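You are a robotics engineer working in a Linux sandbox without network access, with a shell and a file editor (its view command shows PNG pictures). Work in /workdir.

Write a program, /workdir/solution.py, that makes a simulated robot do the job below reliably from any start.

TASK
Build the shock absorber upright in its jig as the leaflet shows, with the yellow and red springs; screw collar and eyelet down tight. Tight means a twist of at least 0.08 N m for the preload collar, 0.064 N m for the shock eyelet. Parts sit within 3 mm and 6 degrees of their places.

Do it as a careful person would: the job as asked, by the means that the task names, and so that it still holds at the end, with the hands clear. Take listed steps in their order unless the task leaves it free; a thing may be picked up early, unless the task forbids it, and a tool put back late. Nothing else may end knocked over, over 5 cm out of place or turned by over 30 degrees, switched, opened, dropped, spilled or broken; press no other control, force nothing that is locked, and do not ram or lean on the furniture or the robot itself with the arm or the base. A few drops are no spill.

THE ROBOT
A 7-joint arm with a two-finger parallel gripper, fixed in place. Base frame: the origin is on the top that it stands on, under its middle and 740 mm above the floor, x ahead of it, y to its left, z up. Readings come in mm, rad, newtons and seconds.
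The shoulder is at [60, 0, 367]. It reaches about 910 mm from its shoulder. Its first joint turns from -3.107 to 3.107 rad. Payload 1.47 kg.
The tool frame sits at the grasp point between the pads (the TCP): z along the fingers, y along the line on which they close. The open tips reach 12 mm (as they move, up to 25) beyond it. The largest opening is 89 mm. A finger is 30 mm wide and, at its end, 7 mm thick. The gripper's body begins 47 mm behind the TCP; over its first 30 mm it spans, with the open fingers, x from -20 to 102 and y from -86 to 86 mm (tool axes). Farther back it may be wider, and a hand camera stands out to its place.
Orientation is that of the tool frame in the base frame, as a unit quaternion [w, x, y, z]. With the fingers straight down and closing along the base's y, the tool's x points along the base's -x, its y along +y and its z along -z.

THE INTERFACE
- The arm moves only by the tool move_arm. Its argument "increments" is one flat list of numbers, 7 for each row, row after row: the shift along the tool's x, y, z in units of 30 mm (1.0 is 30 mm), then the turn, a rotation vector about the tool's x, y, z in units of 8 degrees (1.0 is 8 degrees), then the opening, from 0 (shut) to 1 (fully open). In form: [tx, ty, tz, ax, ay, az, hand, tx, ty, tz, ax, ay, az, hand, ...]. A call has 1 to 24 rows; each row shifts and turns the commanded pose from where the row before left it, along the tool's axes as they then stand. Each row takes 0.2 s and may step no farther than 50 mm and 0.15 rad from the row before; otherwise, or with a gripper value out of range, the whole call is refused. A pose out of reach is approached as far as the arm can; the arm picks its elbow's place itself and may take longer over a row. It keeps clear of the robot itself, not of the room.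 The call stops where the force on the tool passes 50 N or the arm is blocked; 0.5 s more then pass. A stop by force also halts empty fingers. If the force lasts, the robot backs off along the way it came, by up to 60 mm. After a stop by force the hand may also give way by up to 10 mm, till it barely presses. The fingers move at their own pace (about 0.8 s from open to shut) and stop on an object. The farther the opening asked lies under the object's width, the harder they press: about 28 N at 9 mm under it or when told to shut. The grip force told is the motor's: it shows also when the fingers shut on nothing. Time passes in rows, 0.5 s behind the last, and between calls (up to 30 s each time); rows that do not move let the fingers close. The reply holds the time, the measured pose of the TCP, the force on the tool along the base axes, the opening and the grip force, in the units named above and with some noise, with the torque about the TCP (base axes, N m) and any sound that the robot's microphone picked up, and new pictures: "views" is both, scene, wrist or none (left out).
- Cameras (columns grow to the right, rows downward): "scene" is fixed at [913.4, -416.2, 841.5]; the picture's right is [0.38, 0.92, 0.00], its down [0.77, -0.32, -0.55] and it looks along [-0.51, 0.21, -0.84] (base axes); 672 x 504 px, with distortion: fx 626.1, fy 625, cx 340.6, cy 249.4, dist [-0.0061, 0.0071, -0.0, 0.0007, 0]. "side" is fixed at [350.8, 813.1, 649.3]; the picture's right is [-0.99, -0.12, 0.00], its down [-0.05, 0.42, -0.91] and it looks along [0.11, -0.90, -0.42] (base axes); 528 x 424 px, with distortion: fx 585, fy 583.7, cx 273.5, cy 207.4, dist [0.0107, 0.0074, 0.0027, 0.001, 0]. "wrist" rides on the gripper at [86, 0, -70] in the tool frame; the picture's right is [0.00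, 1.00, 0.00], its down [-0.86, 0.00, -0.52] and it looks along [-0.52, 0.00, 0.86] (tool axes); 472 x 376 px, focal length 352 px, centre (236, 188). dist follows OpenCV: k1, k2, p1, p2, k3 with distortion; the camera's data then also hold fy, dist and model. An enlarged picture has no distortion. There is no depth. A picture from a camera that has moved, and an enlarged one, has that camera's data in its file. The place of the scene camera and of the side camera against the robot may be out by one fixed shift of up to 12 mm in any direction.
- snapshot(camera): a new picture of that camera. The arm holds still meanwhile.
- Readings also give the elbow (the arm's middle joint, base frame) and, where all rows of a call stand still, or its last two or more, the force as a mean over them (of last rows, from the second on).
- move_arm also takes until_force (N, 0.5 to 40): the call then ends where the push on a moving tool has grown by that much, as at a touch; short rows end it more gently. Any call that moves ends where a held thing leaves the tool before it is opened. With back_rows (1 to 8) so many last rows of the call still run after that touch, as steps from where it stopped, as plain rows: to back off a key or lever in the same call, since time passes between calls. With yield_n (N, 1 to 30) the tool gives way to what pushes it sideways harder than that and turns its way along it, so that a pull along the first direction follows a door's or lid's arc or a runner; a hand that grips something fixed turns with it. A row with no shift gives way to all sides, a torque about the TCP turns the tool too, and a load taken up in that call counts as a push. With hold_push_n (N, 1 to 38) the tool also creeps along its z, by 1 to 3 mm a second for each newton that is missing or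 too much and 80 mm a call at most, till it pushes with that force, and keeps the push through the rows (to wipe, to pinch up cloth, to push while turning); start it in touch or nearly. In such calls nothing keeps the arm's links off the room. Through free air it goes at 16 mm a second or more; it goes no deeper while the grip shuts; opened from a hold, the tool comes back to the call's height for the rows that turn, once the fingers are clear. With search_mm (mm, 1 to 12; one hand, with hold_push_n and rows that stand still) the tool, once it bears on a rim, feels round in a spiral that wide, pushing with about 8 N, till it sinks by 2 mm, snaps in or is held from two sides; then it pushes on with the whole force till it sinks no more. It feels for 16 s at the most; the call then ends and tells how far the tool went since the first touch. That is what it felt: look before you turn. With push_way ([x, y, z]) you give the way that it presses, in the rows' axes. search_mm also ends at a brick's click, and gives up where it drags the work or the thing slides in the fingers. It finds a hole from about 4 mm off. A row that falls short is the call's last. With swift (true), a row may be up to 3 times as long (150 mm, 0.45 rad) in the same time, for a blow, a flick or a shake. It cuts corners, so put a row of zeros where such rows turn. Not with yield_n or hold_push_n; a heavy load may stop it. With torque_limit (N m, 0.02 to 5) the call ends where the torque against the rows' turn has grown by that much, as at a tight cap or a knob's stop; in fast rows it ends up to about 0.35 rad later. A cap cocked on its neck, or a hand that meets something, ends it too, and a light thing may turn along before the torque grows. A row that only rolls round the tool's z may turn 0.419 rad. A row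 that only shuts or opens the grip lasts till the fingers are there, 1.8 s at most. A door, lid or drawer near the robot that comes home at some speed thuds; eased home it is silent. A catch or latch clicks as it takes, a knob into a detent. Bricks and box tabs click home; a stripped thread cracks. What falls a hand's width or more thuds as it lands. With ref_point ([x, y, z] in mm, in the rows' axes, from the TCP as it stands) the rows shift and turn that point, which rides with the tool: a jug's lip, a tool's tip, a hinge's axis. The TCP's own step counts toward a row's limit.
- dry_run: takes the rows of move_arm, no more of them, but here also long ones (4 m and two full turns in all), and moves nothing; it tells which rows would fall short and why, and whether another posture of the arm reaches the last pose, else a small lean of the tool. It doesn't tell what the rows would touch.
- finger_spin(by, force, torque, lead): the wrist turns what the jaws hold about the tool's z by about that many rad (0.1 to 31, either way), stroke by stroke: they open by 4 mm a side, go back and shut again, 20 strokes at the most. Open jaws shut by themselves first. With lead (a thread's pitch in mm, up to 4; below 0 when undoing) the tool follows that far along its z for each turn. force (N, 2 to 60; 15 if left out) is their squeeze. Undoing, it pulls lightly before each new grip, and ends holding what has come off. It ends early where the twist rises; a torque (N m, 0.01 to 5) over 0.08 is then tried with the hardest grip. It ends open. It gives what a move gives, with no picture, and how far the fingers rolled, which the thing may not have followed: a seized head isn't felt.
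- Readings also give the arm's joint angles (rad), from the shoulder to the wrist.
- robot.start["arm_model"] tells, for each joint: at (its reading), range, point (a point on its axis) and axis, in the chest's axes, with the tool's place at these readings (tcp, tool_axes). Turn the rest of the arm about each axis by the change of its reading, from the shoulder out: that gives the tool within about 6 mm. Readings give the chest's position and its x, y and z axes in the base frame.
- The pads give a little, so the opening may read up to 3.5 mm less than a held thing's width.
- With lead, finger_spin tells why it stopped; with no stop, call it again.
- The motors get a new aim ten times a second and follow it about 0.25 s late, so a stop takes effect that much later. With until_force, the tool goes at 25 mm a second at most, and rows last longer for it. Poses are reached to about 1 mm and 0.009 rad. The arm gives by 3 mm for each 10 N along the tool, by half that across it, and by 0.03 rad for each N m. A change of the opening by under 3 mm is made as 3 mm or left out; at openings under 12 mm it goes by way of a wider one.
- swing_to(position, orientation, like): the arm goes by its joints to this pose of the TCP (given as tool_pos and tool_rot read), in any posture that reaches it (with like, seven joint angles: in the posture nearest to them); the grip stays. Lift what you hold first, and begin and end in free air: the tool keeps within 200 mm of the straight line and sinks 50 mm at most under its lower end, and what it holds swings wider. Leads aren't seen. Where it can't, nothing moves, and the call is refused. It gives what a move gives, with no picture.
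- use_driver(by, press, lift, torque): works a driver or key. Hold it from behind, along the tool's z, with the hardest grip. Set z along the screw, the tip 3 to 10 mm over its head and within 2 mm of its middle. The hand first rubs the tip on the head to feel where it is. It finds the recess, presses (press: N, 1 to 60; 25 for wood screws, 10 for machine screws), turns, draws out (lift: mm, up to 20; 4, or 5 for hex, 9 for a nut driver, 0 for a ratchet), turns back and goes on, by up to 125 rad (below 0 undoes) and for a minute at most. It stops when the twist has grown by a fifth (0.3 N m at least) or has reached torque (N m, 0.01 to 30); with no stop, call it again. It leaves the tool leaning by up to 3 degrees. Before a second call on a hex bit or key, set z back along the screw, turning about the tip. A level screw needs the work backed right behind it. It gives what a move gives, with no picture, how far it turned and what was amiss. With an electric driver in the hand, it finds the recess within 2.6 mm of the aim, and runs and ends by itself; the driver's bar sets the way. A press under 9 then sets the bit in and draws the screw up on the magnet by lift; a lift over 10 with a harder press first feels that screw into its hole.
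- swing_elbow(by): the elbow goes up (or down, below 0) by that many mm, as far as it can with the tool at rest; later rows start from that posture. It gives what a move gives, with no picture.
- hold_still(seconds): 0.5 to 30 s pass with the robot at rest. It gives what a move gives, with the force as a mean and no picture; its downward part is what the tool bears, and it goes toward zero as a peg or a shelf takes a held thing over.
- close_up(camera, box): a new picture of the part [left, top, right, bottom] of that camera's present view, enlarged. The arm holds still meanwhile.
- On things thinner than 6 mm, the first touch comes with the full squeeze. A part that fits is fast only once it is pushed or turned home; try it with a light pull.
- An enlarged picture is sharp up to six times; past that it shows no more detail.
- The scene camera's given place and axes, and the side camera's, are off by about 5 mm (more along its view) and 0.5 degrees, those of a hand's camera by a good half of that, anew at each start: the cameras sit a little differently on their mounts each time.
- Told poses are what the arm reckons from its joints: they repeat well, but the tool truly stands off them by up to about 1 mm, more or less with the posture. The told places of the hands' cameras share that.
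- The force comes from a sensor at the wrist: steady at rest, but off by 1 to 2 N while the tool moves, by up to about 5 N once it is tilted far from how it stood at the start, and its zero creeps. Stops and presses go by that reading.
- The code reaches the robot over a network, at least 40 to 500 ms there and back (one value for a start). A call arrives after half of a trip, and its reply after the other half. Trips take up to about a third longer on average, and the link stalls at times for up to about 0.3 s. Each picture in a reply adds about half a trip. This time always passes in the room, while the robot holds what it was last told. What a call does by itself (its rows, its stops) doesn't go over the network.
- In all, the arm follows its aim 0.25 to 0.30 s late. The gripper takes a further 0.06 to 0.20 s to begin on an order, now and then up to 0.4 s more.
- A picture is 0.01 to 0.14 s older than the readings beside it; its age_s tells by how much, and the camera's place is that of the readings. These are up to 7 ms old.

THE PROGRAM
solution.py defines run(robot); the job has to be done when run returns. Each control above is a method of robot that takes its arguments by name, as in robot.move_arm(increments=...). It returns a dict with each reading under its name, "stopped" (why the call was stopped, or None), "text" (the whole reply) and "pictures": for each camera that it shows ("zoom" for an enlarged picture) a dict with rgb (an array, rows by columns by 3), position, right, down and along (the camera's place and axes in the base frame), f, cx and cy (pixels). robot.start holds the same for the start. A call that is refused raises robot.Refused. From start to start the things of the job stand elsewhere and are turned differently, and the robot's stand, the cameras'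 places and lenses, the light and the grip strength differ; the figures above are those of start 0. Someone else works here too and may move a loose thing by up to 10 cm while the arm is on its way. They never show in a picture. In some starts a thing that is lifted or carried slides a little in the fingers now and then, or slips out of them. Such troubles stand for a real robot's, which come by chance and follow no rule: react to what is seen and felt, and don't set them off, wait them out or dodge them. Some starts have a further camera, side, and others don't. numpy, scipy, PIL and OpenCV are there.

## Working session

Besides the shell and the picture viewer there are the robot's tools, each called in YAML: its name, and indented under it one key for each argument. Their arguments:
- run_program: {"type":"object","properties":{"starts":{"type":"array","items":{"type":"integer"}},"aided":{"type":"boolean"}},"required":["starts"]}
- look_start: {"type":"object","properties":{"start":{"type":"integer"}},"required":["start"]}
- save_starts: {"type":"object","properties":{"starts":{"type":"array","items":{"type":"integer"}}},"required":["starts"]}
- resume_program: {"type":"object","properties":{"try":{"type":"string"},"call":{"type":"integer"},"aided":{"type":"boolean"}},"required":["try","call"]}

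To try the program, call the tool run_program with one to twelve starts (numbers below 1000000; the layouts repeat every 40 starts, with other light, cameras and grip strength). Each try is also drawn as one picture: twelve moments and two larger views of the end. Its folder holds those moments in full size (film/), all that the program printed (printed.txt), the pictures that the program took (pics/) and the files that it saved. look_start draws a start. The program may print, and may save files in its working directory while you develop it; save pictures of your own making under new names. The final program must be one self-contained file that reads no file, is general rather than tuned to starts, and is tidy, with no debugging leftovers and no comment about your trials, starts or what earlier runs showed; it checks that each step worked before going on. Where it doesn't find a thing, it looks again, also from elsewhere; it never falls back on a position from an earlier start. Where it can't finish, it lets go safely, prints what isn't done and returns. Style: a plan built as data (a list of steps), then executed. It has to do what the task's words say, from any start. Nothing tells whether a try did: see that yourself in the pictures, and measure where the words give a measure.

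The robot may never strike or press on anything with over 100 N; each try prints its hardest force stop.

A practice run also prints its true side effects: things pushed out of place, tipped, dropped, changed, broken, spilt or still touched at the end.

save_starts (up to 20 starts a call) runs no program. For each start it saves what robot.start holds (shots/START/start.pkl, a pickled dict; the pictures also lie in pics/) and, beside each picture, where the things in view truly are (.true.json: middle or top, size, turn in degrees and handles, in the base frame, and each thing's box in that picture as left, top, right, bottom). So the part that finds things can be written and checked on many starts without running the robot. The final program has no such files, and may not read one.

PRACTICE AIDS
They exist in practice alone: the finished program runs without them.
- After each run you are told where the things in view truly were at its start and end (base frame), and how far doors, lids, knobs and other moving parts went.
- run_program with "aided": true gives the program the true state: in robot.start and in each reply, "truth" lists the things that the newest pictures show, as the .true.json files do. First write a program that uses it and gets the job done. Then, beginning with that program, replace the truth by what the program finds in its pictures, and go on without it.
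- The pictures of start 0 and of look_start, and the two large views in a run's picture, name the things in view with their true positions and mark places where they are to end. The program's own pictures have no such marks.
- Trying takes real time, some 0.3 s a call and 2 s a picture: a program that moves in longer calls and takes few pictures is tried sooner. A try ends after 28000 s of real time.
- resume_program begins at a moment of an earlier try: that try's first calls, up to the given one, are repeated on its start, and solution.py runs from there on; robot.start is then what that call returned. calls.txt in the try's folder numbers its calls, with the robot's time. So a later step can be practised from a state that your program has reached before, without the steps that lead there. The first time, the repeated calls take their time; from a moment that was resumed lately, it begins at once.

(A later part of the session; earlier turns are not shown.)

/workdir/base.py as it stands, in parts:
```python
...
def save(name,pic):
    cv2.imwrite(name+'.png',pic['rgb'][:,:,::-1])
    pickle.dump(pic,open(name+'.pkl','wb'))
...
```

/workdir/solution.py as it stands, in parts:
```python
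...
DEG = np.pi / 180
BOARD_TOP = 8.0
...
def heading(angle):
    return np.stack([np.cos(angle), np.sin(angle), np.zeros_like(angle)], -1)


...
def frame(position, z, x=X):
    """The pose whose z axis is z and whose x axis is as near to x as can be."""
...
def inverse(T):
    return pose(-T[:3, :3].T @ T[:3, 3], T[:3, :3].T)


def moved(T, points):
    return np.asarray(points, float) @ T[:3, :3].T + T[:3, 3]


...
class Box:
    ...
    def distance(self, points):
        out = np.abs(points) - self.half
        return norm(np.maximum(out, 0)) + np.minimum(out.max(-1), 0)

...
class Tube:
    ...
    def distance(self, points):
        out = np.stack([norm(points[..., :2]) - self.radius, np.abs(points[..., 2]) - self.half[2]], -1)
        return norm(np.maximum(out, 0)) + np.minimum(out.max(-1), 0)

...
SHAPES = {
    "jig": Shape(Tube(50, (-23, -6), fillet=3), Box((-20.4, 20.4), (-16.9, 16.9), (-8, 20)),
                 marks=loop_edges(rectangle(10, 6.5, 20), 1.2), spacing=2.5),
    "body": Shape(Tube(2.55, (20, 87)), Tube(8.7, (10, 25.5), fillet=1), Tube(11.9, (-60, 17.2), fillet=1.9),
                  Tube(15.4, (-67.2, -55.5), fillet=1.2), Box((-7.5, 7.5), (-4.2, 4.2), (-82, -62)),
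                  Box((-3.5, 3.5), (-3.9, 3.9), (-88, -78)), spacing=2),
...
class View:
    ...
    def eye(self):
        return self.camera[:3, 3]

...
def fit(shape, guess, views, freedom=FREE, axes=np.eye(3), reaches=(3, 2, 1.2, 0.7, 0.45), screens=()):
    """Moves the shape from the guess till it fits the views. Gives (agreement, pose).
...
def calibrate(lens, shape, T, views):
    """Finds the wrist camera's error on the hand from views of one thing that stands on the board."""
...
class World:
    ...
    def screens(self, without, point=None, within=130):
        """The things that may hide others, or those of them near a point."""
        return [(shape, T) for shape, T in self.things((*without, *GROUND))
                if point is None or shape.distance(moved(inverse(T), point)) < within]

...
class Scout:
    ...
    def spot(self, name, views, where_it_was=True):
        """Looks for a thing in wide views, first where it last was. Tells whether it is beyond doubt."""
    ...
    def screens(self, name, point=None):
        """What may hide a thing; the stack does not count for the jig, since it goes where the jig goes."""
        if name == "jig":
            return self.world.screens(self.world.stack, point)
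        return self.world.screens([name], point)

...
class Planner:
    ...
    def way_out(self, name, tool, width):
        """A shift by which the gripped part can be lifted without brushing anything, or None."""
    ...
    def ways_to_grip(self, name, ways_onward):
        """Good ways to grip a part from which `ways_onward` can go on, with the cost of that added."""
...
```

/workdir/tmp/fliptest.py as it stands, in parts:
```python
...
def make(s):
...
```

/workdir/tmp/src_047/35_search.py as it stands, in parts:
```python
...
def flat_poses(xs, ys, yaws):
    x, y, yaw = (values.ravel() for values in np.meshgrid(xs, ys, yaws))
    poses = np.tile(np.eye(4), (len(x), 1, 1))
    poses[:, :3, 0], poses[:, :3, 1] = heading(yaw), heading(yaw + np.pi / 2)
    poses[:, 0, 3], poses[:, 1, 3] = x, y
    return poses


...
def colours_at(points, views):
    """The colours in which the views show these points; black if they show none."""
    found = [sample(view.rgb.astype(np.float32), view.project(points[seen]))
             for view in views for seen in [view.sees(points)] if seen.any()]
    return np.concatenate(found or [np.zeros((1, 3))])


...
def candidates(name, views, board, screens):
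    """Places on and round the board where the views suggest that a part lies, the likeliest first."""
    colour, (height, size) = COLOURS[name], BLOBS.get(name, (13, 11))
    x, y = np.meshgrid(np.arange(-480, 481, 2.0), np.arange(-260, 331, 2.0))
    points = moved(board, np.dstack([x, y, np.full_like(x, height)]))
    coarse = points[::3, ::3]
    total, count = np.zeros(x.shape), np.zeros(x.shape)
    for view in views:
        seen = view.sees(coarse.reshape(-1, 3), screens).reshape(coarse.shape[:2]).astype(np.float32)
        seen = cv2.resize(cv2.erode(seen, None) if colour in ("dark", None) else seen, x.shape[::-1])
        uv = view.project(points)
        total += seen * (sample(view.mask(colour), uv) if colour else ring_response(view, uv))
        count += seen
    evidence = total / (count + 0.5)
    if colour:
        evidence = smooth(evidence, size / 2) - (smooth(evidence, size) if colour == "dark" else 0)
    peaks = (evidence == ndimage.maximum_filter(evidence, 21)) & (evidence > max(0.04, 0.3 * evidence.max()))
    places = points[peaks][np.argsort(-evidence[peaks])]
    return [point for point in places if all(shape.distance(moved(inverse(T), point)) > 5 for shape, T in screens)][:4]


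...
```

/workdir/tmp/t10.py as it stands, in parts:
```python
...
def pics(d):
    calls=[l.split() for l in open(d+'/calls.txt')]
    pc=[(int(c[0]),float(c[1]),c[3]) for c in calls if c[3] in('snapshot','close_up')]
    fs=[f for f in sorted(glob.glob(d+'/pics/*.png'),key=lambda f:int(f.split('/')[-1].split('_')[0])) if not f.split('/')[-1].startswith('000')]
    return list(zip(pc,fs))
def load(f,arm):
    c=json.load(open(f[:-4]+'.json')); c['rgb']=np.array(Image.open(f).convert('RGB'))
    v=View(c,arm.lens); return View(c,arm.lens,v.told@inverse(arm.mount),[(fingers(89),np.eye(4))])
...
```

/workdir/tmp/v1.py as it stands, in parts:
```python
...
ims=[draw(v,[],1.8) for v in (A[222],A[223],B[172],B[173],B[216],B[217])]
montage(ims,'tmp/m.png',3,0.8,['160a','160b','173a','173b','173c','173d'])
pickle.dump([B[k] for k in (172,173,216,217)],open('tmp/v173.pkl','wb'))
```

run_program:
  starts: [282,285,287,290,293,295,298,301,304,306,308,310]

```text
start 282: the program ran to its end; ended at 1254 s after 767 calls; force stops 0; side effects: none; picture: runs/050_start282/film.png
truly, at the start (base frame, mm): shock body middle [611.0, -348.0, 26.0], turned -135.0 degrees; short spring middle [644.0, -293.0, 26.0], turned 48.0 degrees; spring coupler middle [315.0, -343.0, 15.0], turned -35.0 degrees; long red spring middle [575.0, -233.0, 43.0], turned 24.0 degrees; spring cup middle [277.0, -115.0, 15.0], turned -36.0 degrees; preload collar middle [534.0, -161.0, 14.0], turned 27.0 degrees; shock eyelet middle [317.0, -47.0, 14.0], turned -107.0 degrees; long green spring middle [240.0, -170.0, 43.0], turned 135.0 degrees; shock kit board middle [431.0, -276.0, 12.0], turned 135.0 degrees; shock jig middle [407.0, -300.0, 28.0], turned 135.0 degrees
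truly, at the end (base frame, mm): shock body middle [407.0, -300.0, 115.0], turned 131.0 degrees; short spring middle [407.0, -300.0, 87.0], turned 69.0 degrees; spring coupler middle [407.0, -300.0, 107.0], turned -46.0 degrees; long red spring middle [407.0, -300.0, 145.0], turned 16.0 degrees; spring cup middle [407.0, -300.0, 182.0], turned -42.0 degrees; preload collar middle [407.0, -300.0, 67.0], turned -20.0 degrees; shock eyelet middle [407.0, -300.0, 207.0], turned -47.0 degrees; shock jig middle [407.0, -300.0, 28.0], turned 134.0 degrees; shock kit board middle [432.0, -276.0, 12.0], turned 135.0 degrees; shock leaflet middle [222.0, -473.0, 133.0], turned 139.0 degrees; long green spring middle [241.0, -169.0, 43.0], turned 135.0 degrees
Trouble: the fingers did not close on the coupler as they should.
The shock absorber is built.

start 285: the program ran to its end; ended at 1312 s after 909 calls; force stops 0; side effects: none; picture: runs/050_start285/film.png
truly, at the start (base frame, mm): shock body middle [578.0, 186.0, 26.0], turned -90.0 degrees; short spring middle [608.0, -30.0, 26.0], turned 171.0 degrees; spring coupler middle [535.0, 121.0, 15.0], turned 131.0 degrees; long red spring middle [199.0, 145.0, 43.0], turned -45.0 degrees; spring cup middle [487.0, -38.0, 15.0], turned 153.0 degrees; preload collar middle [230.0, 210.0, 15.0], turned -158.0 degrees; shock eyelet middle [343.0, 252.0, 14.0], turned 65.0 degrees; long green spring middle [190.0, 50.0, 43.0], turned 180.0 degrees; shock kit board middle [400.0, 110.0, 12.0], turned 180.0 degrees; shock jig middle [400.0, 75.0, 28.0], turned 180.0 degrees
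truly, at the end (base frame, mm): shock body middle [400.0, 75.0, 115.0], turned -180.0 degrees; short spring middle [608.0, -30.0, 26.0], turned 171.0 degrees; spring coupler middle [535.0, 121.0, 15.0], turned 131.0 degrees; long red spring middle [199.0, 145.0, 43.0], turned -45.0 degrees; spring cup middle [487.0, -38.0, 15.0], turned 153.0 degrees; preload collar middle [283.0, 200.0, 15.0], turned -32.0 degrees; shock eyelet middle [343.0, 252.0, 14.0], turned 65.0 degrees; shock leaflet middle [376.0, -229.0, 133.0], turned 171.0 degrees; long green spring middle [190.0, 50.0, 43.0], turned 180.0 degrees; shock jig middle [400.0, 75.0, 28.0], turned 180.0 degrees; shock kit board middle [400.0, 110.0, 12.0], turned 180.0 degrees
Trouble: the collar slipped out of the fingers.
Trouble: the collar is nowhere to be seen.
Trouble: the collar is nowhere to be seen.
Trouble: the collar is nowhere to be seen.
Trouble: the collar is nowhere to be seen.
Trouble: the collar is nowhere to be seen.
Trouble: the collar is nowhere to be seen.
Trouble: the collar is nowhere to be seen.
Trouble: the collar is nowhere to be seen.
Trouble: the collar is nowhere to be seen.
Not done: put the preload collar on; screw the preload collar down tight; put the yellow spring on; put the spring coupler on; put the red spring on; put the spring cup on; see how the jig is turned; put the eyelet on; screw the eyelet down tight; take the hand away.

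start 287: the program ran to its end; ended at 1355 s after 748 calls; force stops 0; side effects: none; picture: runs/050_start287/film.png
truly, at the start (base frame, mm): shock body middle [628.0, 236.0, 26.0], turned -90.0 degrees; short spring middle [630.0, 13.0, 26.0], turned -22.0 degrees; spring coupler middle [428.0, 284.0, 15.0], turned 99.0 degrees; long red spring middle [266.0, 299.0, 43.0], turned -175.0 degrees; spring cup middle [308.0, 32.0, 15.0], turned 102.0 degrees; preload collar middle [546.0, 100.0, 15.0], turned 36.0 degrees; shock eyelet middle [272.0, 213.0, 14.0], turned 49.0 degrees; shock jig middle [450.0, 125.0, 28.0], turned 180.0 degrees; shock kit board middle [450.0, 160.0, 12.0], turned 180.0 degrees; long green spring middle [240.0, 100.0, 43.0], turned 180.0 degrees
truly, at the end (base frame, mm): shock body middle [449.0, 126.0, 115.0], turned 177.0 degrees; short spring middle [449.0, 126.0, 87.0], turned -19.0 degrees; spring coupler middle [449.0, 126.0, 107.0], turned 113.0 degrees; long red spring middle [450.0, 126.0, 145.0], turned 162.0 degrees; spring cup middle [449.0, 126.0, 182.0], turned 158.0 degrees; preload collar middle [449.0, 126.0, 67.0], turned 47.0 degrees; shock eyelet middle [449.0, 126.0, 207.0], turned 178.0 degrees; shock jig middle [449.0, 126.0, 28.0], turned 179.0 degrees; shock kit board middle [450.0, 160.0, 12.0], turned 180.0 degrees; long green spring middle [240.0, 100.0, 43.0], turned 180.0 degrees; shock leaflet middle [371.0, -166.0, 133.0], turned 173.0 degrees
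Trouble: the fingers did not close on the coupler as they should.
The shock absorber is built.

start 290: the program ran to its end; ended at 1007 s after 672 calls; force stops 0; side effects: none; picture: runs/050_start290/film.png
truly, at the start (base frame, mm): shock body middle [678.0, 286.0, 26.0], turned -90.0 degrees; short spring middle [649.0, 48.0, 22.0], turned 29.0 degrees; spring coupler middle [507.0, 67.0, 15.0], turned 63.0 degrees; long red spring middle [535.0, 320.0, 43.0], turned -29.0 degrees; spring cup middle [240.0, 279.0, 15.0], turned 6.0 degrees; preload collar middle [689.0, 348.0, 15.0], turned 27.0 degrees; shock eyelet middle [481.0, 341.0, 14.0], turned 13.0 degrees; long green spring middle [290.0, 150.0, 43.0], turned 180.0 degrees; shock kit board middle [500.0, 210.0, 12.0], turned 180.0 degrees; shock jig middle [500.0, 175.0, 28.0], turned 180.0 degrees
truly, at the end (base frame, mm): shock body middle [500.0, 176.0, 115.0], turned 176.0 degrees; short spring middle [501.0, 176.0, 87.0], turned 33.0 degrees; spring coupler middle [500.0, 176.0, 107.0], turned 105.0 degrees; long red spring middle [499.0, 176.0, 145.0], turned -34.0 degrees; spring cup middle [500.0, 176.0, 182.0], turned -70.0 degrees; preload collar middle [500.0, 176.0, 67.0], turned 64.0 degrees; shock eyelet middle [500.0, 176.0, 207.0], turned 178.0 degrees; shock jig middle [500.0, 176.0, 28.0], turned 179.0 degrees; shock kit board middle [500.0, 210.0, 12.0], turned 180.0 degrees; long green spring middle [290.0, 150.0, 43.0], turned 180.0 degrees; shock leaflet middle [565.0, -135.0, 133.0], turned -177.0 degrees
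The shock absorber is built.

start 293: the program ran to its end; ended at 1024 s after 682 calls; force stops 0; side effects: none; picture: runs/050_start293/film.png
truly, at the start (base frame, mm): shock body middle [628.0, 186.0, 26.0], turned -90.0 degrees; short spring middle [681.0, 50.0, 26.0], turned 52.0 degrees; spring coupler middle [607.0, 265.0, 13.0], turned -78.0 degrees; long red spring middle [350.0, 22.0, 43.0], turned -40.0 degrees; spring cup middle [536.0, 267.0, 12.0], turned 120.0 degrees; preload collar middle [659.0, 124.0, 15.0], turned 154.0 degrees; shock eyelet middle [432.0, 244.0, 14.0], turned 80.0 degrees; shock jig middle [450.0, 75.0, 28.0], turned 180.0 degrees; shock kit board middle [450.0, 110.0, 12.0], turned 180.0 degrees; long green spring middle [240.0, 50.0, 43.0], turned 180.0 degrees; shock leaflet middle [357.0, -215.0, 133.0], turned 169.0 degrees
truly, at the end (base frame, mm): shock body middle [449.0, 75.0, 115.0], turned 173.0 degrees; short spring middle [450.0, 76.0, 87.0], turned 30.0 degrees; spring coupler middle [450.0, 76.0, 107.0], turned -81.0 degrees; long red spring middle [450.0, 76.0, 145.0], turned -72.0 degrees; spring cup middle [450.0, 76.0, 182.0], turned 99.0 degrees; preload collar middle [449.0, 75.0, 67.0], turned 171.0 degrees; shock eyelet middle [449.0, 75.0, 207.0], turned -4.0 degrees; shock jig middle [450.0, 75.0, 28.0], turned 176.0 degrees; shock kit board middle [450.0, 110.0, 12.0], turned 180.0 degrees; long green spring middle [240.0, 50.0, 43.0], turned 180.0 degrees; shock leaflet middle [357.0, -215.0, 133.0], turned 169.0 degrees
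The shock absorber is built.

start 295: the program ran to its end; ended at 1201 s after 760 calls; force stops 0; side effects: none; picture: runs/050_start295/film.png
truly, at the start (base frame, mm): shock body middle [628.0, 86.0, 26.0], turned -90.0 degrees; short spring middle [397.0, -149.0, 23.0], turned -82.0 degrees; spring coupler middle [570.0, -31.0, 15.0], turned 44.0 degrees; long red spring middle [537.0, 151.0, 43.0], turned 115.0 degrees; spring cup middle [406.0, 127.0, 15.0], turned -129.0 degrees; preload collar middle [510.0, -126.0, 15.0], turned 56.0 degrees; shock eyelet middle [317.0, 159.0, 14.0], turned -78.0 degrees; shock jig middle [450.0, -25.0, 28.0], turned 180.0 degrees; shock kit board middle [450.0, 10.0, 12.0], turned 180.0 degrees; long green spring middle [240.0, -50.0, 43.0], turned 180.0 degrees
truly, at the end (base frame, mm): shock body middle [450.0, -25.0, 115.0], turned 175.0 degrees; short spring middle [449.0, -25.0, 87.0], turned -45.0 degrees; spring coupler middle [450.0, -26.0, 107.0], turned 28.0 degrees; long red spring middle [451.0, -26.0, 145.0], turned 89.0 degrees; spring cup middle [450.0, -26.0, 182.0], turned -137.0 degrees; preload collar middle [450.0, -25.0, 67.0], turned 66.0 degrees; shock eyelet middle [450.0, -25.0, 207.0], turned -2.0 degrees; shock jig middle [450.0, -25.0, 28.0], turned 177.0 degrees; shock kit board middle [450.0, 10.0, 12.0], turned 180.0 degrees; shock leaflet middle [361.0, -326.0, 133.0], turned 173.0 degrees; long green spring middle [240.0, -50.0, 43.0], turned 180.0 degrees
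Trouble: the fingers did not close on the collar as they should.
Trouble: the cup does not sit as it should.
The shock absorber is built.

start 298: the program ran to its end; ended at 1113 s after 737 calls; force stops 0; side effects: none; picture: runs/050_start298/film.png
truly, at the start (base frame, mm): shock body middle [628.0, 136.0, 26.0], turned -90.0 degrees; short spring middle [387.0, 173.0, 26.0], turned 105.0 degrees; spring coupler middle [564.0, 5.0, 15.0], turned 37.0 degrees; long red spring middle [301.0, -41.0, 43.0], turned 62.0 degrees; spring cup middle [304.0, 79.0, 15.0], turned 21.0 degrees; preload collar middle [488.0, -93.0, 14.0], turned -15.0 degrees; shock eyelet middle [354.0, 20.0, 14.0], turned -152.0 degrees; shock jig middle [450.0, 25.0, 28.0], turned 180.0 degrees; shock kit board middle [450.0, 60.0, 12.0], turned 180.0 degrees; long green spring middle [240.0, 0.0, 43.0], turned 180.0 degrees; shock leaflet middle [384.0, -254.0, 133.0], turned -178.0 degrees
truly, at the end (base frame, mm): shock body middle [450.0, 25.0, 115.0], turned 176.0 degrees; short spring middle [450.0, 24.0, 87.0], turned 76.0 degrees; spring coupler middle [450.0, 25.0, 107.0], turned 38.0 degrees; long red spring middle [450.0, 25.0, 145.0], turned 95.0 degrees; spring cup middle [450.0, 25.0, 182.0], turned 33.0 degrees; preload collar middle [450.0, 25.0, 67.0], turned -5.0 degrees; shock eyelet middle [450.0, 25.0, 207.0], turned 178.0 degrees; shock jig middle [450.0, 25.0, 28.0], turned 179.0 degrees; shock kit board middle [450.0, 60.0, 12.0], turned 180.0 degrees; shock leaflet middle [384.0, -254.0, 133.0], turned -178.0 degrees; long green spring middle [240.0, 0.0, 43.0], turned 180.0 degrees
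The shock absorber is built.

start 301: the program ran to its end; ended at 1212 s after 724 calls; force stops 0; side effects: none; picture: runs/050_start301/film.png
truly, at the start (base frame, mm): shock body middle [628.0, 186.0, 26.0], turned -90.0 degrees; short spring middle [624.0, 40.0, 26.0], turned -119.0 degrees; spring coupler middle [579.0, -26.0, 15.0], turned 18.0 degrees; long red spring middle [251.0, -15.0, 43.0], turned -82.0 degrees; spring cup middle [304.0, 140.0, 15.0], turned -133.0 degrees; preload collar middle [601.0, 270.0, 12.0], turned 4.0 degrees; shock eyelet middle [295.0, 74.0, 14.0], turned -44.0 degrees; long green spring middle [240.0, 50.0, 43.0], turned 180.0 degrees; shock jig middle [450.0, 75.0, 28.0], turned 180.0 degrees; shock kit board middle [450.0, 110.0, 12.0], turned 180.0 degrees; shock leaflet middle [356.0, -200.0, 133.0], turned -170.0 degrees
truly, at the end (base frame, mm): shock body middle [450.0, 75.0, 115.0], turned 177.0 degrees; short spring middle [450.0, 74.0, 87.0], turned -139.0 degrees; spring coupler middle [450.0, 75.0, 107.0], turned 32.0 degrees; long red spring middle [450.0, 74.0, 145.0], turned 127.0 degrees; spring cup middle [450.0, 75.0, 182.0], turned 176.0 degrees; preload collar middle [450.0, 75.0, 67.0], turned 2.0 degrees; shock eyelet middle [450.0, 75.0, 207.0], turned -1.0 degrees; shock jig middle [450.0, 75.0, 28.0], turned 179.0 degrees; shock kit board middle [450.0, 110.0, 12.0], turned 180.0 degrees; long green spring middle [240.0, 50.0, 43.0], turned 180.0 degrees; shock leaflet middle [356.0, -200.0, 133.0], turned -170.0 degrees
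The shock absorber is built.

start 304: the program ran to its end; ended at 1362 s after 721 calls; force stops 0; side effects: none; picture: runs/050_start304/film.png
truly, at the start (base frame, mm): shock body middle [578.0, 236.0, 26.0], turned -90.0 degrees; short spring middle [524.0, -4.0, 22.0], turned 156.0 degrees; spring coupler middle [440.0, 322.0, 11.0], turned 9.0 degrees; long red spring middle [178.0, 169.0, 43.0], turned -166.0 degrees; spring cup middle [273.0, 48.0, 15.0], turned 164.0 degrees; preload collar middle [254.0, 156.0, 15.0], turned -13.0 degrees; shock eyelet middle [300.0, 107.0, 14.0], turned 152.0 degrees; shock leaflet middle [374.0, -176.0, 133.0], turned 171.0 degrees; shock jig middle [400.0, 125.0, 28.0], turned 180.0 degrees; shock kit board middle [400.0, 160.0, 12.0], turned 180.0 degrees; long green spring middle [190.0, 100.0, 43.0], turned 180.0 degrees
truly, at the end (base frame, mm): shock body middle [399.0, 125.0, 115.0], turned 176.0 degrees; short spring middle [399.0, 125.0, 87.0], turned -158.0 degrees; spring coupler middle [400.0, 125.0, 107.0], turned -7.0 degrees; long red spring middle [400.0, 124.0, 145.0], turned -31.0 degrees; spring cup middle [400.0, 125.0, 182.0], turned -52.0 degrees; preload collar middle [399.0, 125.0, 67.0], turned 10.0 degrees; shock eyelet middle [399.0, 125.0, 207.0], turned 178.0 degrees; shock jig middle [400.0, 125.0, 28.0], turned 179.0 degrees; shock kit board middle [400.0, 160.0, 12.0], turned 180.0 degrees; long green spring middle [190.0, 100.0, 43.0], turned 180.0 degrees; shock leaflet middle [374.0, -176.0, 133.0], turned 171.0 degrees
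The shock absorber is built.

start 306: the program ran to its end; ended at 1197 s after 689 calls; force stops 0; side effects: none; picture: runs/050_start306/film.png
truly, at the start (base frame, mm): shock body middle [14.0, 678.0, 26.0], turned 0.0 degrees; short spring middle [-42.0, 489.0, 26.0], turned 12.0 degrees; spring coupler middle [127.0, 672.0, 15.0], turned 171.0 degrees; long red spring middle [128.0, 407.0, 43.0], turned 175.0 degrees; spring cup middle [237.0, 351.0, 15.0], turned 40.0 degrees; preload collar middle [-49.0, 681.0, 15.0], turned -54.0 degrees; shock eyelet middle [109.0, 326.0, 14.0], turned -179.0 degrees; long green spring middle [150.0, 290.0, 43.0], turned -90.0 degrees; shock jig middle [125.0, 500.0, 28.0], turned -90.0 degrees; shock kit board middle [90.0, 500.0, 12.0], turned -90.0 degrees
truly, at the end (base frame, mm): shock body middle [124.0, 499.0, 115.0], turned -94.0 degrees; short spring middle [124.0, 499.0, 87.0], turned -2.0 degrees; spring coupler middle [124.0, 499.0, 107.0], turned -158.0 degrees; long red spring middle [125.0, 500.0, 145.0], turned 160.0 degrees; spring cup middle [124.0, 499.0, 182.0], turned 67.0 degrees; preload collar middle [124.0, 499.0, 67.0], turned -40.0 degrees; shock eyelet middle [124.0, 499.0, 207.0], turned -92.0 degrees; shock jig middle [124.0, 499.0, 28.0], turned -91.0 degrees; shock kit board middle [90.0, 500.0, 12.0], turned -90.0 degrees; shock leaflet middle [421.0, 591.0, 133.0], turned -85.0 degrees; long green spring middle [150.0, 290.0, 43.0], turned -90.0 degrees
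The shock absorber is built.

start 308: the program ran to its end; ended at 1087 s after 739 calls; force stops 0; side effects: none; picture: runs/050_start308/film.png
truly, at the start (base frame, mm): shock body middle [678.0, 136.0, 26.0], turned -90.0 degrees; short spring middle [671.0, 60.0, 26.0], turned 54.0 degrees; spring coupler middle [670.0, -80.0, 15.0], turned -78.0 degrees; long red spring middle [369.0, 186.0, 43.0], turned 143.0 degrees; spring cup middle [603.0, -87.0, 15.0], turned -175.0 degrees; preload collar middle [513.0, 209.0, 15.0], turned 115.0 degrees; shock eyelet middle [238.0, 189.0, 14.0], turned -33.0 degrees; shock leaflet middle [412.0, -237.0, 133.0], turned 177.0 degrees; shock jig middle [500.0, 25.0, 28.0], turned 180.0 degrees; long green spring middle [290.0, 0.0, 43.0], turned 180.0 degrees; shock kit board middle [500.0, 60.0, 12.0], turned 180.0 degrees
truly, at the end (base frame, mm): shock body middle [498.0, 26.0, 115.0], turned 176.0 degrees; short spring middle [499.0, 26.0, 87.0], turned 19.0 degrees; spring coupler middle [499.0, 25.0, 107.0], turned -96.0 degrees; long red spring middle [499.0, 25.0, 145.0], turned 135.0 degrees; spring cup middle [499.0, 25.0, 182.0], turned 178.0 degrees; preload collar middle [498.0, 26.0, 67.0], turned 97.0 degrees; shock eyelet middle [498.0, 26.0, 207.0], turned -2.0 degrees; shock jig middle [499.0, 26.0, 28.0], turned 179.0 degrees; shock kit board middle [500.0, 60.0, 12.0], turned 180.0 degrees; shock leaflet middle [412.0, -237.0, 133.0], turned 177.0 degrees; long green spring middle [290.0, 0.0, 43.0], turned 180.0 degrees
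The shock absorber is built.

start 310: the simulator could not run this start; take another
```

```bash
cd /workdir && cat > tmp/t13.py <<'EOF'
import sys; sys.path.insert(0,'.'); sys.path.insert(0,'tmp')
from t10 import *
from PIL import ImageDraw
P=pics('runs/050_start285')
sel=[(c,f) for c,f in P if c[1]>150][:35]
W,H=220,175
m=Image.new('RGB',(W*7,H*5))
for k,((n,t,kind),f) in enumerate(sel):
    im=Image.open(f).convert('RGB').resize((W,H)); ImageDraw.Draw(im).text((3,3),'%d %.0fs'%(P.index(((n,t,kind),f)),t),fill=(255,255,0)); m.paste(im,(k%7*W,k//7*H))
m.save('tmp/m.png')
EOF
python3 tmp/t13.py
```

```text
(no output)
```

View /workdir/tmp/m.png

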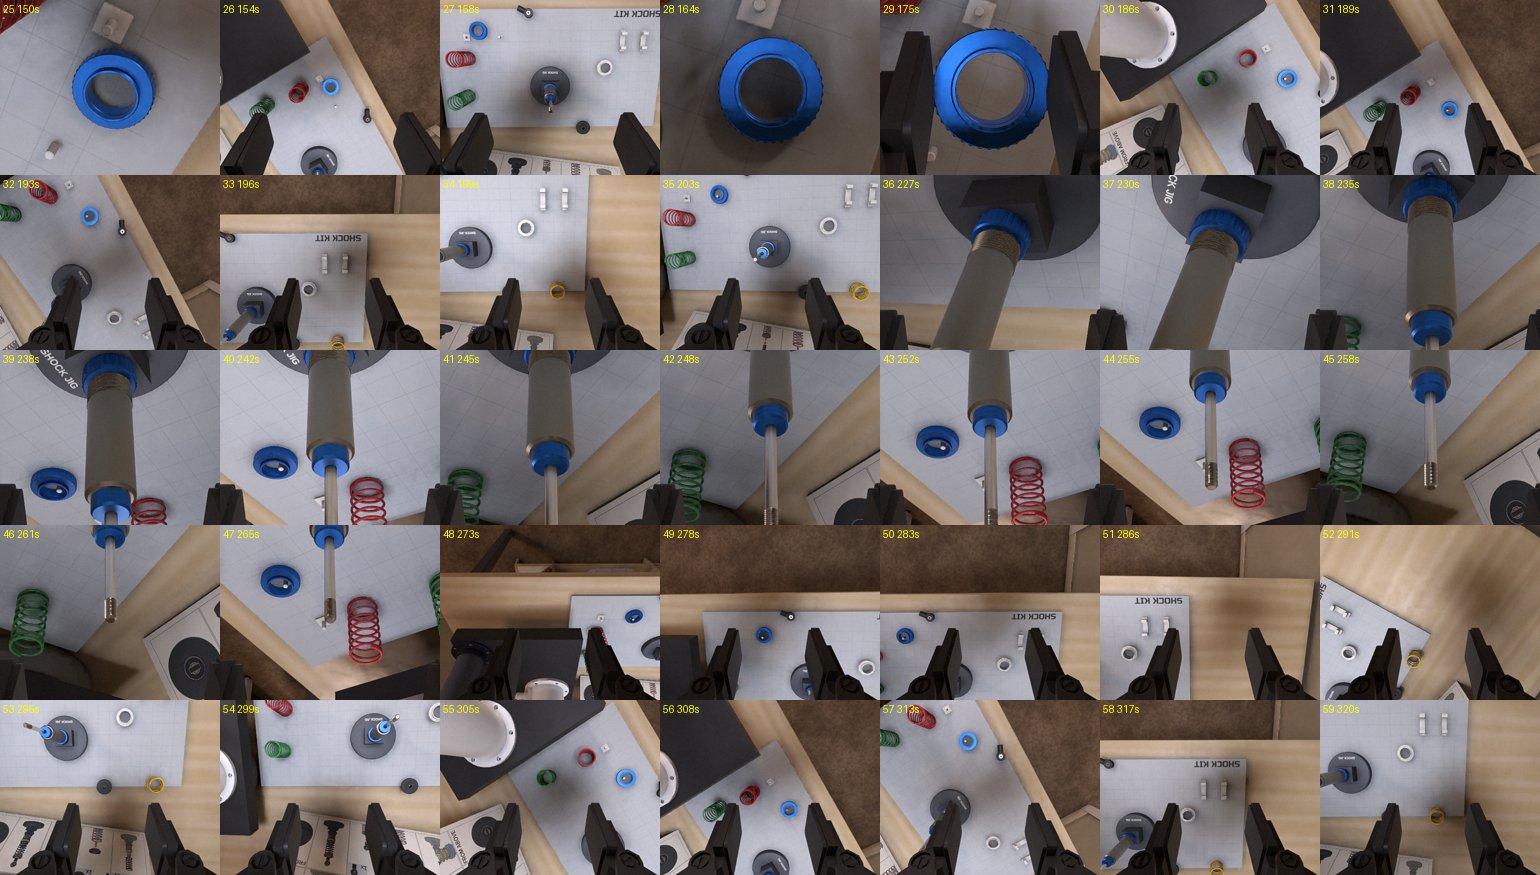

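save_starts:
  starts: [285,290]

```text
shots/285: start.pkl, pics/000_scene.true.json, pics/000_wrist.true.json, pics/000_side.true.json
shots/290: start.pkl, pics/000_scene.true.json, pics/000_wrist.true.json, pics/000_side.true.json
```

```bash
cd /workdir && rm -rf tmp/src_050 && cp -r src tmp/src_050 && cp solution.py tmp/solution_050.py && python3 - <<'EOF'
p='src/35_search.py'; s=open(p).read()
a='''    return [point for point in places if all(shape.distance(moved(inverse(T), point)) > 5 for shape, T in screens)][:4]
'''
b='''    free = [point for point in places if all(shape.distance(moved(inverse(T), point)) > 5 for shape, T in screens)]
    # A part may also lie round a peg or against a block, so places at the board's fittings come last.
    at_fittings = [point for point in places if SHAPES["fittings"].distance(moved(inverse(board), point)) <= 5]
    return free[:4] + at_fittings[:2]
'''
assert a in s; open(p,'w').write(s.replace(a,b))
EOF
python3 build.py; cat > tmp/t14.py <<'EOF'
import sys; sys.path.insert(0,'.'); sys.path.insert(0,'tmp')
from t10 import *
from fliptest import make
w=make(285); arm=w.arm; W=w.world; P=pics('runs/050_start285'); B=W.poses['board']
W.poses['leaflet']=frame([376,-229+68,0],Z,heading(171*DEG))
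V=[load(f,arm) for c,f in P[:7]]
grid=flat_poses(np.arange(-120,121,8),np.arange(-90,91,8),[0.0])[:,:3,3]+BOARD_TOP*Z
col=colours_at(moved(B,grid),V[:1])+1; arm.lens.gain=np.median(col.mean(1,keepdims=True)/col,0).astype(np.float32)
V=[load(f,arm) for c,f in P[:7]]
calibrate(arm.lens,SHAPES['jig'],W.poses['jig'],V[1:]); W.poses.pop('collar',None); w.scout.handled.update(['body','collar'])
for k in (30,54):
    V=[load(f,arm) for c,f in P[k+(k>40):k+6+(k>40)]]
    print([p.round().tolist() for p in candidates('collar',V,B,w.scout.screens('collar'))])
    print(w.scout.spot('collar',V),W.poses.get('collar',np.eye(4))[:3,2:].T.round(2).tolist())
T=W.poses.pop('collar')
for k in (39,40,43,44,47): print('%.2f'%fit(SHAPES['collar'],T,[load(P[k][1],arm)],screens=w.scout.screens('collar',T[:3,3]))[0],end=' ')
W.poses['collar']=T
r=w.planner.ways_to_grip('collar',w.planner.ways_to_seat); print('\ngrips',len(r),r and r[0].cost, r and w.planner.way_out('collar',r[0].path[-1],41))
EOF
python3 tmp/t14.py; python3 - <<'EOF'
import json,glob
for f in glob.glob('/workdir/shots/290/pics/*.true.json'):
    t=json.load(open(f)); print([(x['name'],x['centre']) for x in (t['things'] if isinstance(t,dict) else t) if 'leaflet' in x['name']])
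EOF
```

```text
[[282.0, 200.0, 13.0]]
False [[0.0, 0.0, 1.0], [0.0, 0.0, 0.0]]
[[282.0, 200.0, 13.0]]
False [[0.0, 0.0, 1.0], [0.0, 0.0, 0.0]]
[]
[]
[]
Traceback (most recent call last):
  File "/workdir/tmp/t14.py", line 15, in <module>
    T=W.poses.pop('collar')
KeyError: 'collar'
```

```bash
cd /workdir; diff tmp/solution_050.py solution.py; cat tmp/t14.py; cat src/35_search.py
```

```text
699c699,702
<     return [point for point in places if all(shape.distance(moved(inverse(T), point)) > 5 for shape, T in screens)][:4]
---
>     free = [point for point in places if all(shape.distance(moved(inverse(T), point)) > 5 for shape, T in screens)]
>     # A part may also lie round a peg or against a block, so places at the board's fittings come last.
>     at_fittings = [point for point in places if SHAPES["fittings"].distance(moved(inverse(board), point)) <= 5]
>     return free[:4] + at_fittings[:2]
import sys; sys.path.insert(0,'.'); sys.path.insert(0,'tmp')
from t10 import *
from fliptest import make
w=make(285); arm=w.arm; W=w.world; P=pics('runs/050_start285'); B=W.poses['board']
W.poses['leaflet']=frame([376,-229+68,0],Z,heading(171*DEG))
V=[load(f,arm) for c,f in P[:7]]
grid=flat_poses(np.arange(-120,121,8),np.arange(-90,91,8),[0.0])[:,:3,3]+BOARD_TOP*Z
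col=colours_at(moved(B,grid),V[:1])+1; arm.lens.gain=np.median(col.mean(1,keepdims=True)/col,0).astype(np.float32)
V=[load(f,arm) for c,f in P[:7]]
calibrate(arm.lens,SHAPES['jig'],W.poses['jig'],V[1:]); W.poses.pop('collar',None); w.scout.handled.update(['body','collar'])
for k in (30,54):
    V=[load(f,arm) for c,f in P[k+(k>40):k+6+(k>40)]]
    print([p.round().tolist() for p in candidates('collar',V,B,w.scout.screens('collar'))])
    print(w.scout.spot('collar',V),W.poses.get('collar',np.eye(4))[:3,2:].T.round(2).tolist())
T=W.poses.pop('collar')
for k in (39,40,43,44,47): print('%.2f'%fit(SHAPES['collar'],T,[load(P[k][1],arm)],screens=w.scout.screens('collar',T[:3,3]))[0],end=' ')
W.poses['collar']=T
r=w.planner.ways_to_grip('collar',w.planner.ways_to_seat); print('\ngrips',len(r),r and r[0].cost, r and w.planner.way_out('collar',r[0].path[-1],41))
# ---------------------------------------------------------------- searching

COLOURS = {"jig": "dark", "body": "blue", "green spring": "green", "red spring": "red", "yellow spring": "yellow",
           "collar": "blue", "cup": "dark", "eyelet": "dark", "coupler": None}
BLOBS = {"jig": (22, 30), "body": (24, 7), "green spring": (36, 24), "red spring": (36, 24), "yellow spring": (24, 16),
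         "collar": (13, 16), "eyelet": (12, 8)}
RINGS = ("collar", "coupler", "cup")
SPRINGS = ("green spring", "red spring", "yellow spring")
SURE = 0.55
BOARD_CORNERS = rectangle(280, 150, BOARD_TOP)
JIG_HOME = shift([0, 35, BOARD_TOP + 20])
BODY_HOME = frame([-178, -76, 25.6], X, Z) @ turn(-7 * DEG * Z)


def flat_poses(xs, ys, yaws):
    x, y, yaw = (values.ravel() for values in np.meshgrid(xs, ys, yaws))
    poses = np.tile(np.eye(4), (len(x), 1, 1))
    poses[:, :3, 0], poses[:, :3, 1] = heading(yaw), heading(yaw + np.pi / 2)
    poses[:, 0, 3], poses[:, 1, 3] = x, y
    return poses


def find_pale_sheet(corners, guesses, views, step):
    """The pose, near one of the guesses that lie `step` apart, where a pale rectangle stands out best."""
    border, along, _ = loop_edges(corners, 28)
    inward = unit(np.cross(np.cross(along, corners.mean(0) - border), along))

    def best(poses, band, count):
        score = np.zeros(len(poses))
        for view in views:
            for first in range(0, len(poses), 8000):
                T = poses[first:first + 8000]
                inner, outer = (view.project((border + side * band * inward) @ T[:, :3, :3].transpose(0, 2, 1)
                                             + T[:, None, :3, 3]) for side in (1, -1))
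                shown = np.all((np.minimum(inner, outer) > 1) & (np.maximum(inner, outer) < view.size - 2), 2)
                contrast = sample(view.paleness, inner) - sample(view.paleness, outer)
                score[first:first + 8000] += np.sum(shown * np.tanh(contrast / 0.08), 1)
        order = np.argsort(-score)[:count]
        return poses[order], score[order[0]] / len(border)

    while True:
        guesses, score = best(guesses, max(0.9 * step, 3), 12 if step > 5 else 2)
        if step < 1:
            return score, guesses[0]
        step /= 2
        steps = step * np.arange(-2, 3)
        guesses = (guesses[:, None] @ flat_poses(steps, steps, steps / 280)).reshape(-1, 4, 4)


def find_board(views):
    """The board's pose, or None. The dark jig tells which way round it lies."""
    guesses = flat_poses(np.arange(-700, 800, 26), np.arange(-750, 751, 26), np.arange(0, 180, 6) * DEG)
    shown = np.any([view.sees(guesses[:, :3, 3]) for view in views], 0)
    score, T = find_pale_sheet(BOARD_CORNERS, guesses[shown & (np.abs(norm(guesses[:, :2, 3]) - 520) < 260)], views, 26)
    patch = flat_poses(np.arange(-20, 21, 5), np.arange(50, 71, 5), [0.0])[:, :3, 3] + 22 * Z
    ways = (T, T @ turn(np.pi * Z))
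    near, far = (np.median(colours_at(moved(way, patch), views)) for way in ways)
    if score > 0.4 and min(near, far) < 0.78 * max(near, far):
        return ways[0] if near < far else ways[1]
    return None


def refine_board(board, views):
    steps = np.arange(-32, 33, 8)
    return find_pale_sheet(BOARD_CORNERS, board @ flat_poses(steps, steps, steps / 560), views, 8)[1]


def colours_at(points, views):
    """The colours in which the views show these points; black if they show none."""
    found = [sample(view.rgb.astype(np.float32), view.project(points[seen]))
             for view in views for seen in [view.sees(points)] if seen.any()]
    return np.concatenate(found or [np.zeros((1, 3))])


def find_leaflet(board, views):
    sheet = SHAPES["leaflet"].solids[0]
    corners = moved(sheet.place @ frame([0, -sheet.half[1], 0], Y), rectangle(*sheet.half[[0, 2]], 0))
    guesses = board @ flat_poses(np.arange(-180, 181, 15), np.arange(165, 270, 15), np.arange(-21, 22, 3.5) * DEG)
    return find_pale_sheet(corners, guesses, views, 15)[1]


def ring_response(view, uv):
    """How much the picture, laid flat on a grid of 2 mm cells, looks like a ring of the coupler's size."""
    grey = np.log(sample(view.image, uv).mean(2) + 25)
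    gradient = cv2.Sobel(grey, cv2.CV_32F, 1, 0) + 1j * cv2.Sobel(grey, cv2.CV_32F, 0, 1)
    field = gradient ** 2 / (np.abs(gradient) ** 2 + 0.25 ** 2)
    place = np.add.outer(1j * np.arange(-24, 25, 2), np.arange(-24, 25, 2)) + 1e-6
    ring = sum(np.exp(-0.5 * ((np.abs(place) - radius) / 1.8) ** 2) for radius in (12.5, 18.5))
    kernel = ring / ring.sum() * (place / np.abs(place)) ** 2
    return cv2.filter2D(field.real, -1, kernel.real) + cv2.filter2D(field.imag, -1, kernel.imag)


def candidates(name, views, board, screens):
    """Places on and round the board where the views suggest that a part lies, the likeliest first."""
    colour, (height, size) = COLOURS[name], BLOBS.get(name, (13, 11))
    x, y = np.meshgrid(np.arange(-480, 481, 2.0), np.arange(-260, 331, 2.0))
    points = moved(board, np.dstack([x, y, np.full_like(x, height)]))
    coarse = points[::3, ::3]
    total, count = np.zeros(x.shape), np.zeros(x.shape)
    for view in views:
        seen = view.sees(coarse.reshape(-1, 3), screens).reshape(coarse.shape[:2]).astype(np.float32)
        seen = cv2.resize(cv2.erode(seen, None) if colour in ("dark", None) else seen, x.shape[::-1])
        uv = view.project(points)
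        total += seen * (sample(view.mask(colour), uv) if colour else ring_response(view, uv))
        count += seen
    evidence = total / (count + 0.5)
    if colour:
        evidence = smooth(evidence, size / 2) - (smooth(evidence, size) if colour == "dark" else 0)
    peaks = (evidence == ndimage.maximum_filter(evidence, 21)) & (evidence > max(0.04, 0.3 * evidence.max()))
    places = points[peaks][np.argsort(-evidence[peaks])]
    free = [point for point in places if all(shape.distance(moved(inverse(T), point)) > 5 for shape, T in screens)]
    # A part may also lie round a peg or against a block, so places at the board's fittings come last.
    at_fittings = [point for point in places if SHAPES["fittings"].distance(moved(inverse(board), point)) <= 5]
    return free[:4] + at_fittings[:2]


def middle_of_colour(colour, point, radius, views):
    """The middle of the pixels of a colour round a point, as the views place it."""
    for _ in range(4):
        H, g = 0.02 * np.eye(3), 0.02 * point
        for view in views:
            pixels = np.argwhere(view.mask(colour) > 0.5)[:, ::-1]
            pixels = pixels[norm(pixels - view.project(point)) < radius / view.pixel(point)]
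            if len(pixels) > 20:
                ray = view.camera[:3, :3] @ unit([*(np.percentile(pixels, [2, 98], 0).mean(0) - view.centre) / view.focal, 1])
                across = np.eye(3) - np.outer(ray, ray)
                H, g = H + across, g + across @ view.eye
        point = np.linalg.solve(H, g)
    return point


def leaning(lean, count, span=2 * np.pi):
    """Directions all round that lean by so many degrees from the upright."""
    return [np.sin(lean * DEG) * heading(a) + np.cos(lean * DEG) * Z for a in np.arange(count) * span / count]


def guesses_at(name, point):
    """The usual ways in which a part rests with its middle (the body: its cap) at about this point."""
    if name == "jig":
        return list(shift([*point[:2], BOARD_TOP + 20]) @ flat_poses(np.arange(-20, 21, 5), np.arange(-20, 21, 5), [0.0]))
    if name == "body":
        return [frame(point, way, Z) @ shift(back * Z) for way in leaning(92, 60) for back in (62, 70)]
    if name == "eyelet":
        return [frame(point, way, np.cross(Z, way)) @ shift(-2 * Z) for way in leaning(92, 14)]
    if name in SPRINGS:
        axes = [Z, *leaning(20, 6), *leaning(50, 10), *leaning(72, 12), *leaning(90, 8, np.pi)]
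        return [frame(point, axis, [0.3, 0.5, 0.8]) @ turn(phase * Z) for axis in axes for phase in (0, 2.1, 4.2)]
    return [frame(point, axis) for axis in (Z, *leaning(25, 6))]


def guesses_after_a_fall(name, point):
    """Further ways in which a part may have come to rest, in groups of like ones."""
    if name == "eyelet":
        return [[frame([*point[:2], ground + 18.5], Z, way) for way in leaning(90, 7, np.pi) for ground in (0, BOARD_TOP)],
                [frame(point, way, Z) for way in leaning(81, 14)],
                [T for aside in itertools.product((-10, 0, 10), (-10, 0, 10), (6, 14))
                 for T in guesses_at(name, point * [1, 1, 0] + aside)]]
    groups = ([-Z, *leaning(155, 6)], leaning(90, 12) + leaning(55, 8)) if name in RINGS else ()
    return [[frame(point, axis) for axis in axes] for axes in groups]


def lowest_point(name, T):
    return moved(T, SHAPES[name].surface(4))[:, 2].min()


def oddness(name, T):
    """A little against a ring's pose that is upside down, or rests neither on the board nor on the table."""
    if name not in RINGS:
        return 0.0
    lowest = lowest_point(name, T)
    return 0.04 * (T[2, 2] < -0.5) + 0.02 * min(abs(lowest), abs(lowest - BOARD_TOP), 5)


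def has_its_colour(name, T, views, screens):
    if name in ("jig", "body") or name in SPRINGS:
        return True
    points = moved(T, 0.85 * SHAPES[name].surface(4))

    def share(colour):
        values = [sample(view.mask(colour), view.project(points[seen])) for view in views
                  for seen in [view.sees(points, screens)] if seen.any()]
        return np.concatenate(values).mean() if values else 0.0

    if COLOURS[name]:
        return share(COLOURS[name]) > (0.7 if name == "cup" else 0.45)
    return share("dark") < 0.7 and all(share(colour) < 0.3 for colour in ("blue", "yellow", "red", "green"))


def recognise(name, point, views, screens=(), expected=None, may_have_fallen=False):
    """The best (agreement, pose) for a part near a point; the agreement is nought for the wrong colour."""
    shape = SHAPES[name]
    views = sorted((view for view in views if view.sees(point + [30 * unit(view.eye - point)], screens)[0]),
                   key=lambda view: norm(view.project(point) - view.centre))[:3]
    if not views:
        return 0.0, pose(point)
    options = dict(screens=screens, freedom=ON_BOARD if name == "jig" else FREE if len(views) > 1 else (30, 30, 1.5, 1, 1, 1))
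    if name == "collar" or name in SPRINGS:
        point = middle_of_colour(COLOURS[name], point, norm(shape.high) + 5, views)
    fits = [] if expected is None else [fit(shape, expected, views, **options)]
    if not fits or name not in ("jig", "body") or fits[0][0] < SURE:
        fits.append(best_fit(shape, guesses_at(name, point), views, **options))
    if may_have_fallen and point[2] < 60:
        fits += [best_fit(shape, guesses, views, **options) for guesses in guesses_after_a_fall(name, point)]
    score, T = max(fits, key=lambda found: found[0] - oddness(name, found[1]))
    if name in ("jig", "eyelet") or name in SPRINGS or (name == "body" and T[2, 2] < 0.7):
        phases = [T @ turn(phase * Z) for phase in np.arange(6) * np.pi / (3 if name in SPRINGS else 6)]
        score, T = max((score, T), best_fit(shape, phases, views, **options), key=lambda found: found[0])
    return score * (has_its_colour(name, T, views, screens) and lowest_point(name, T) > -8), T
```

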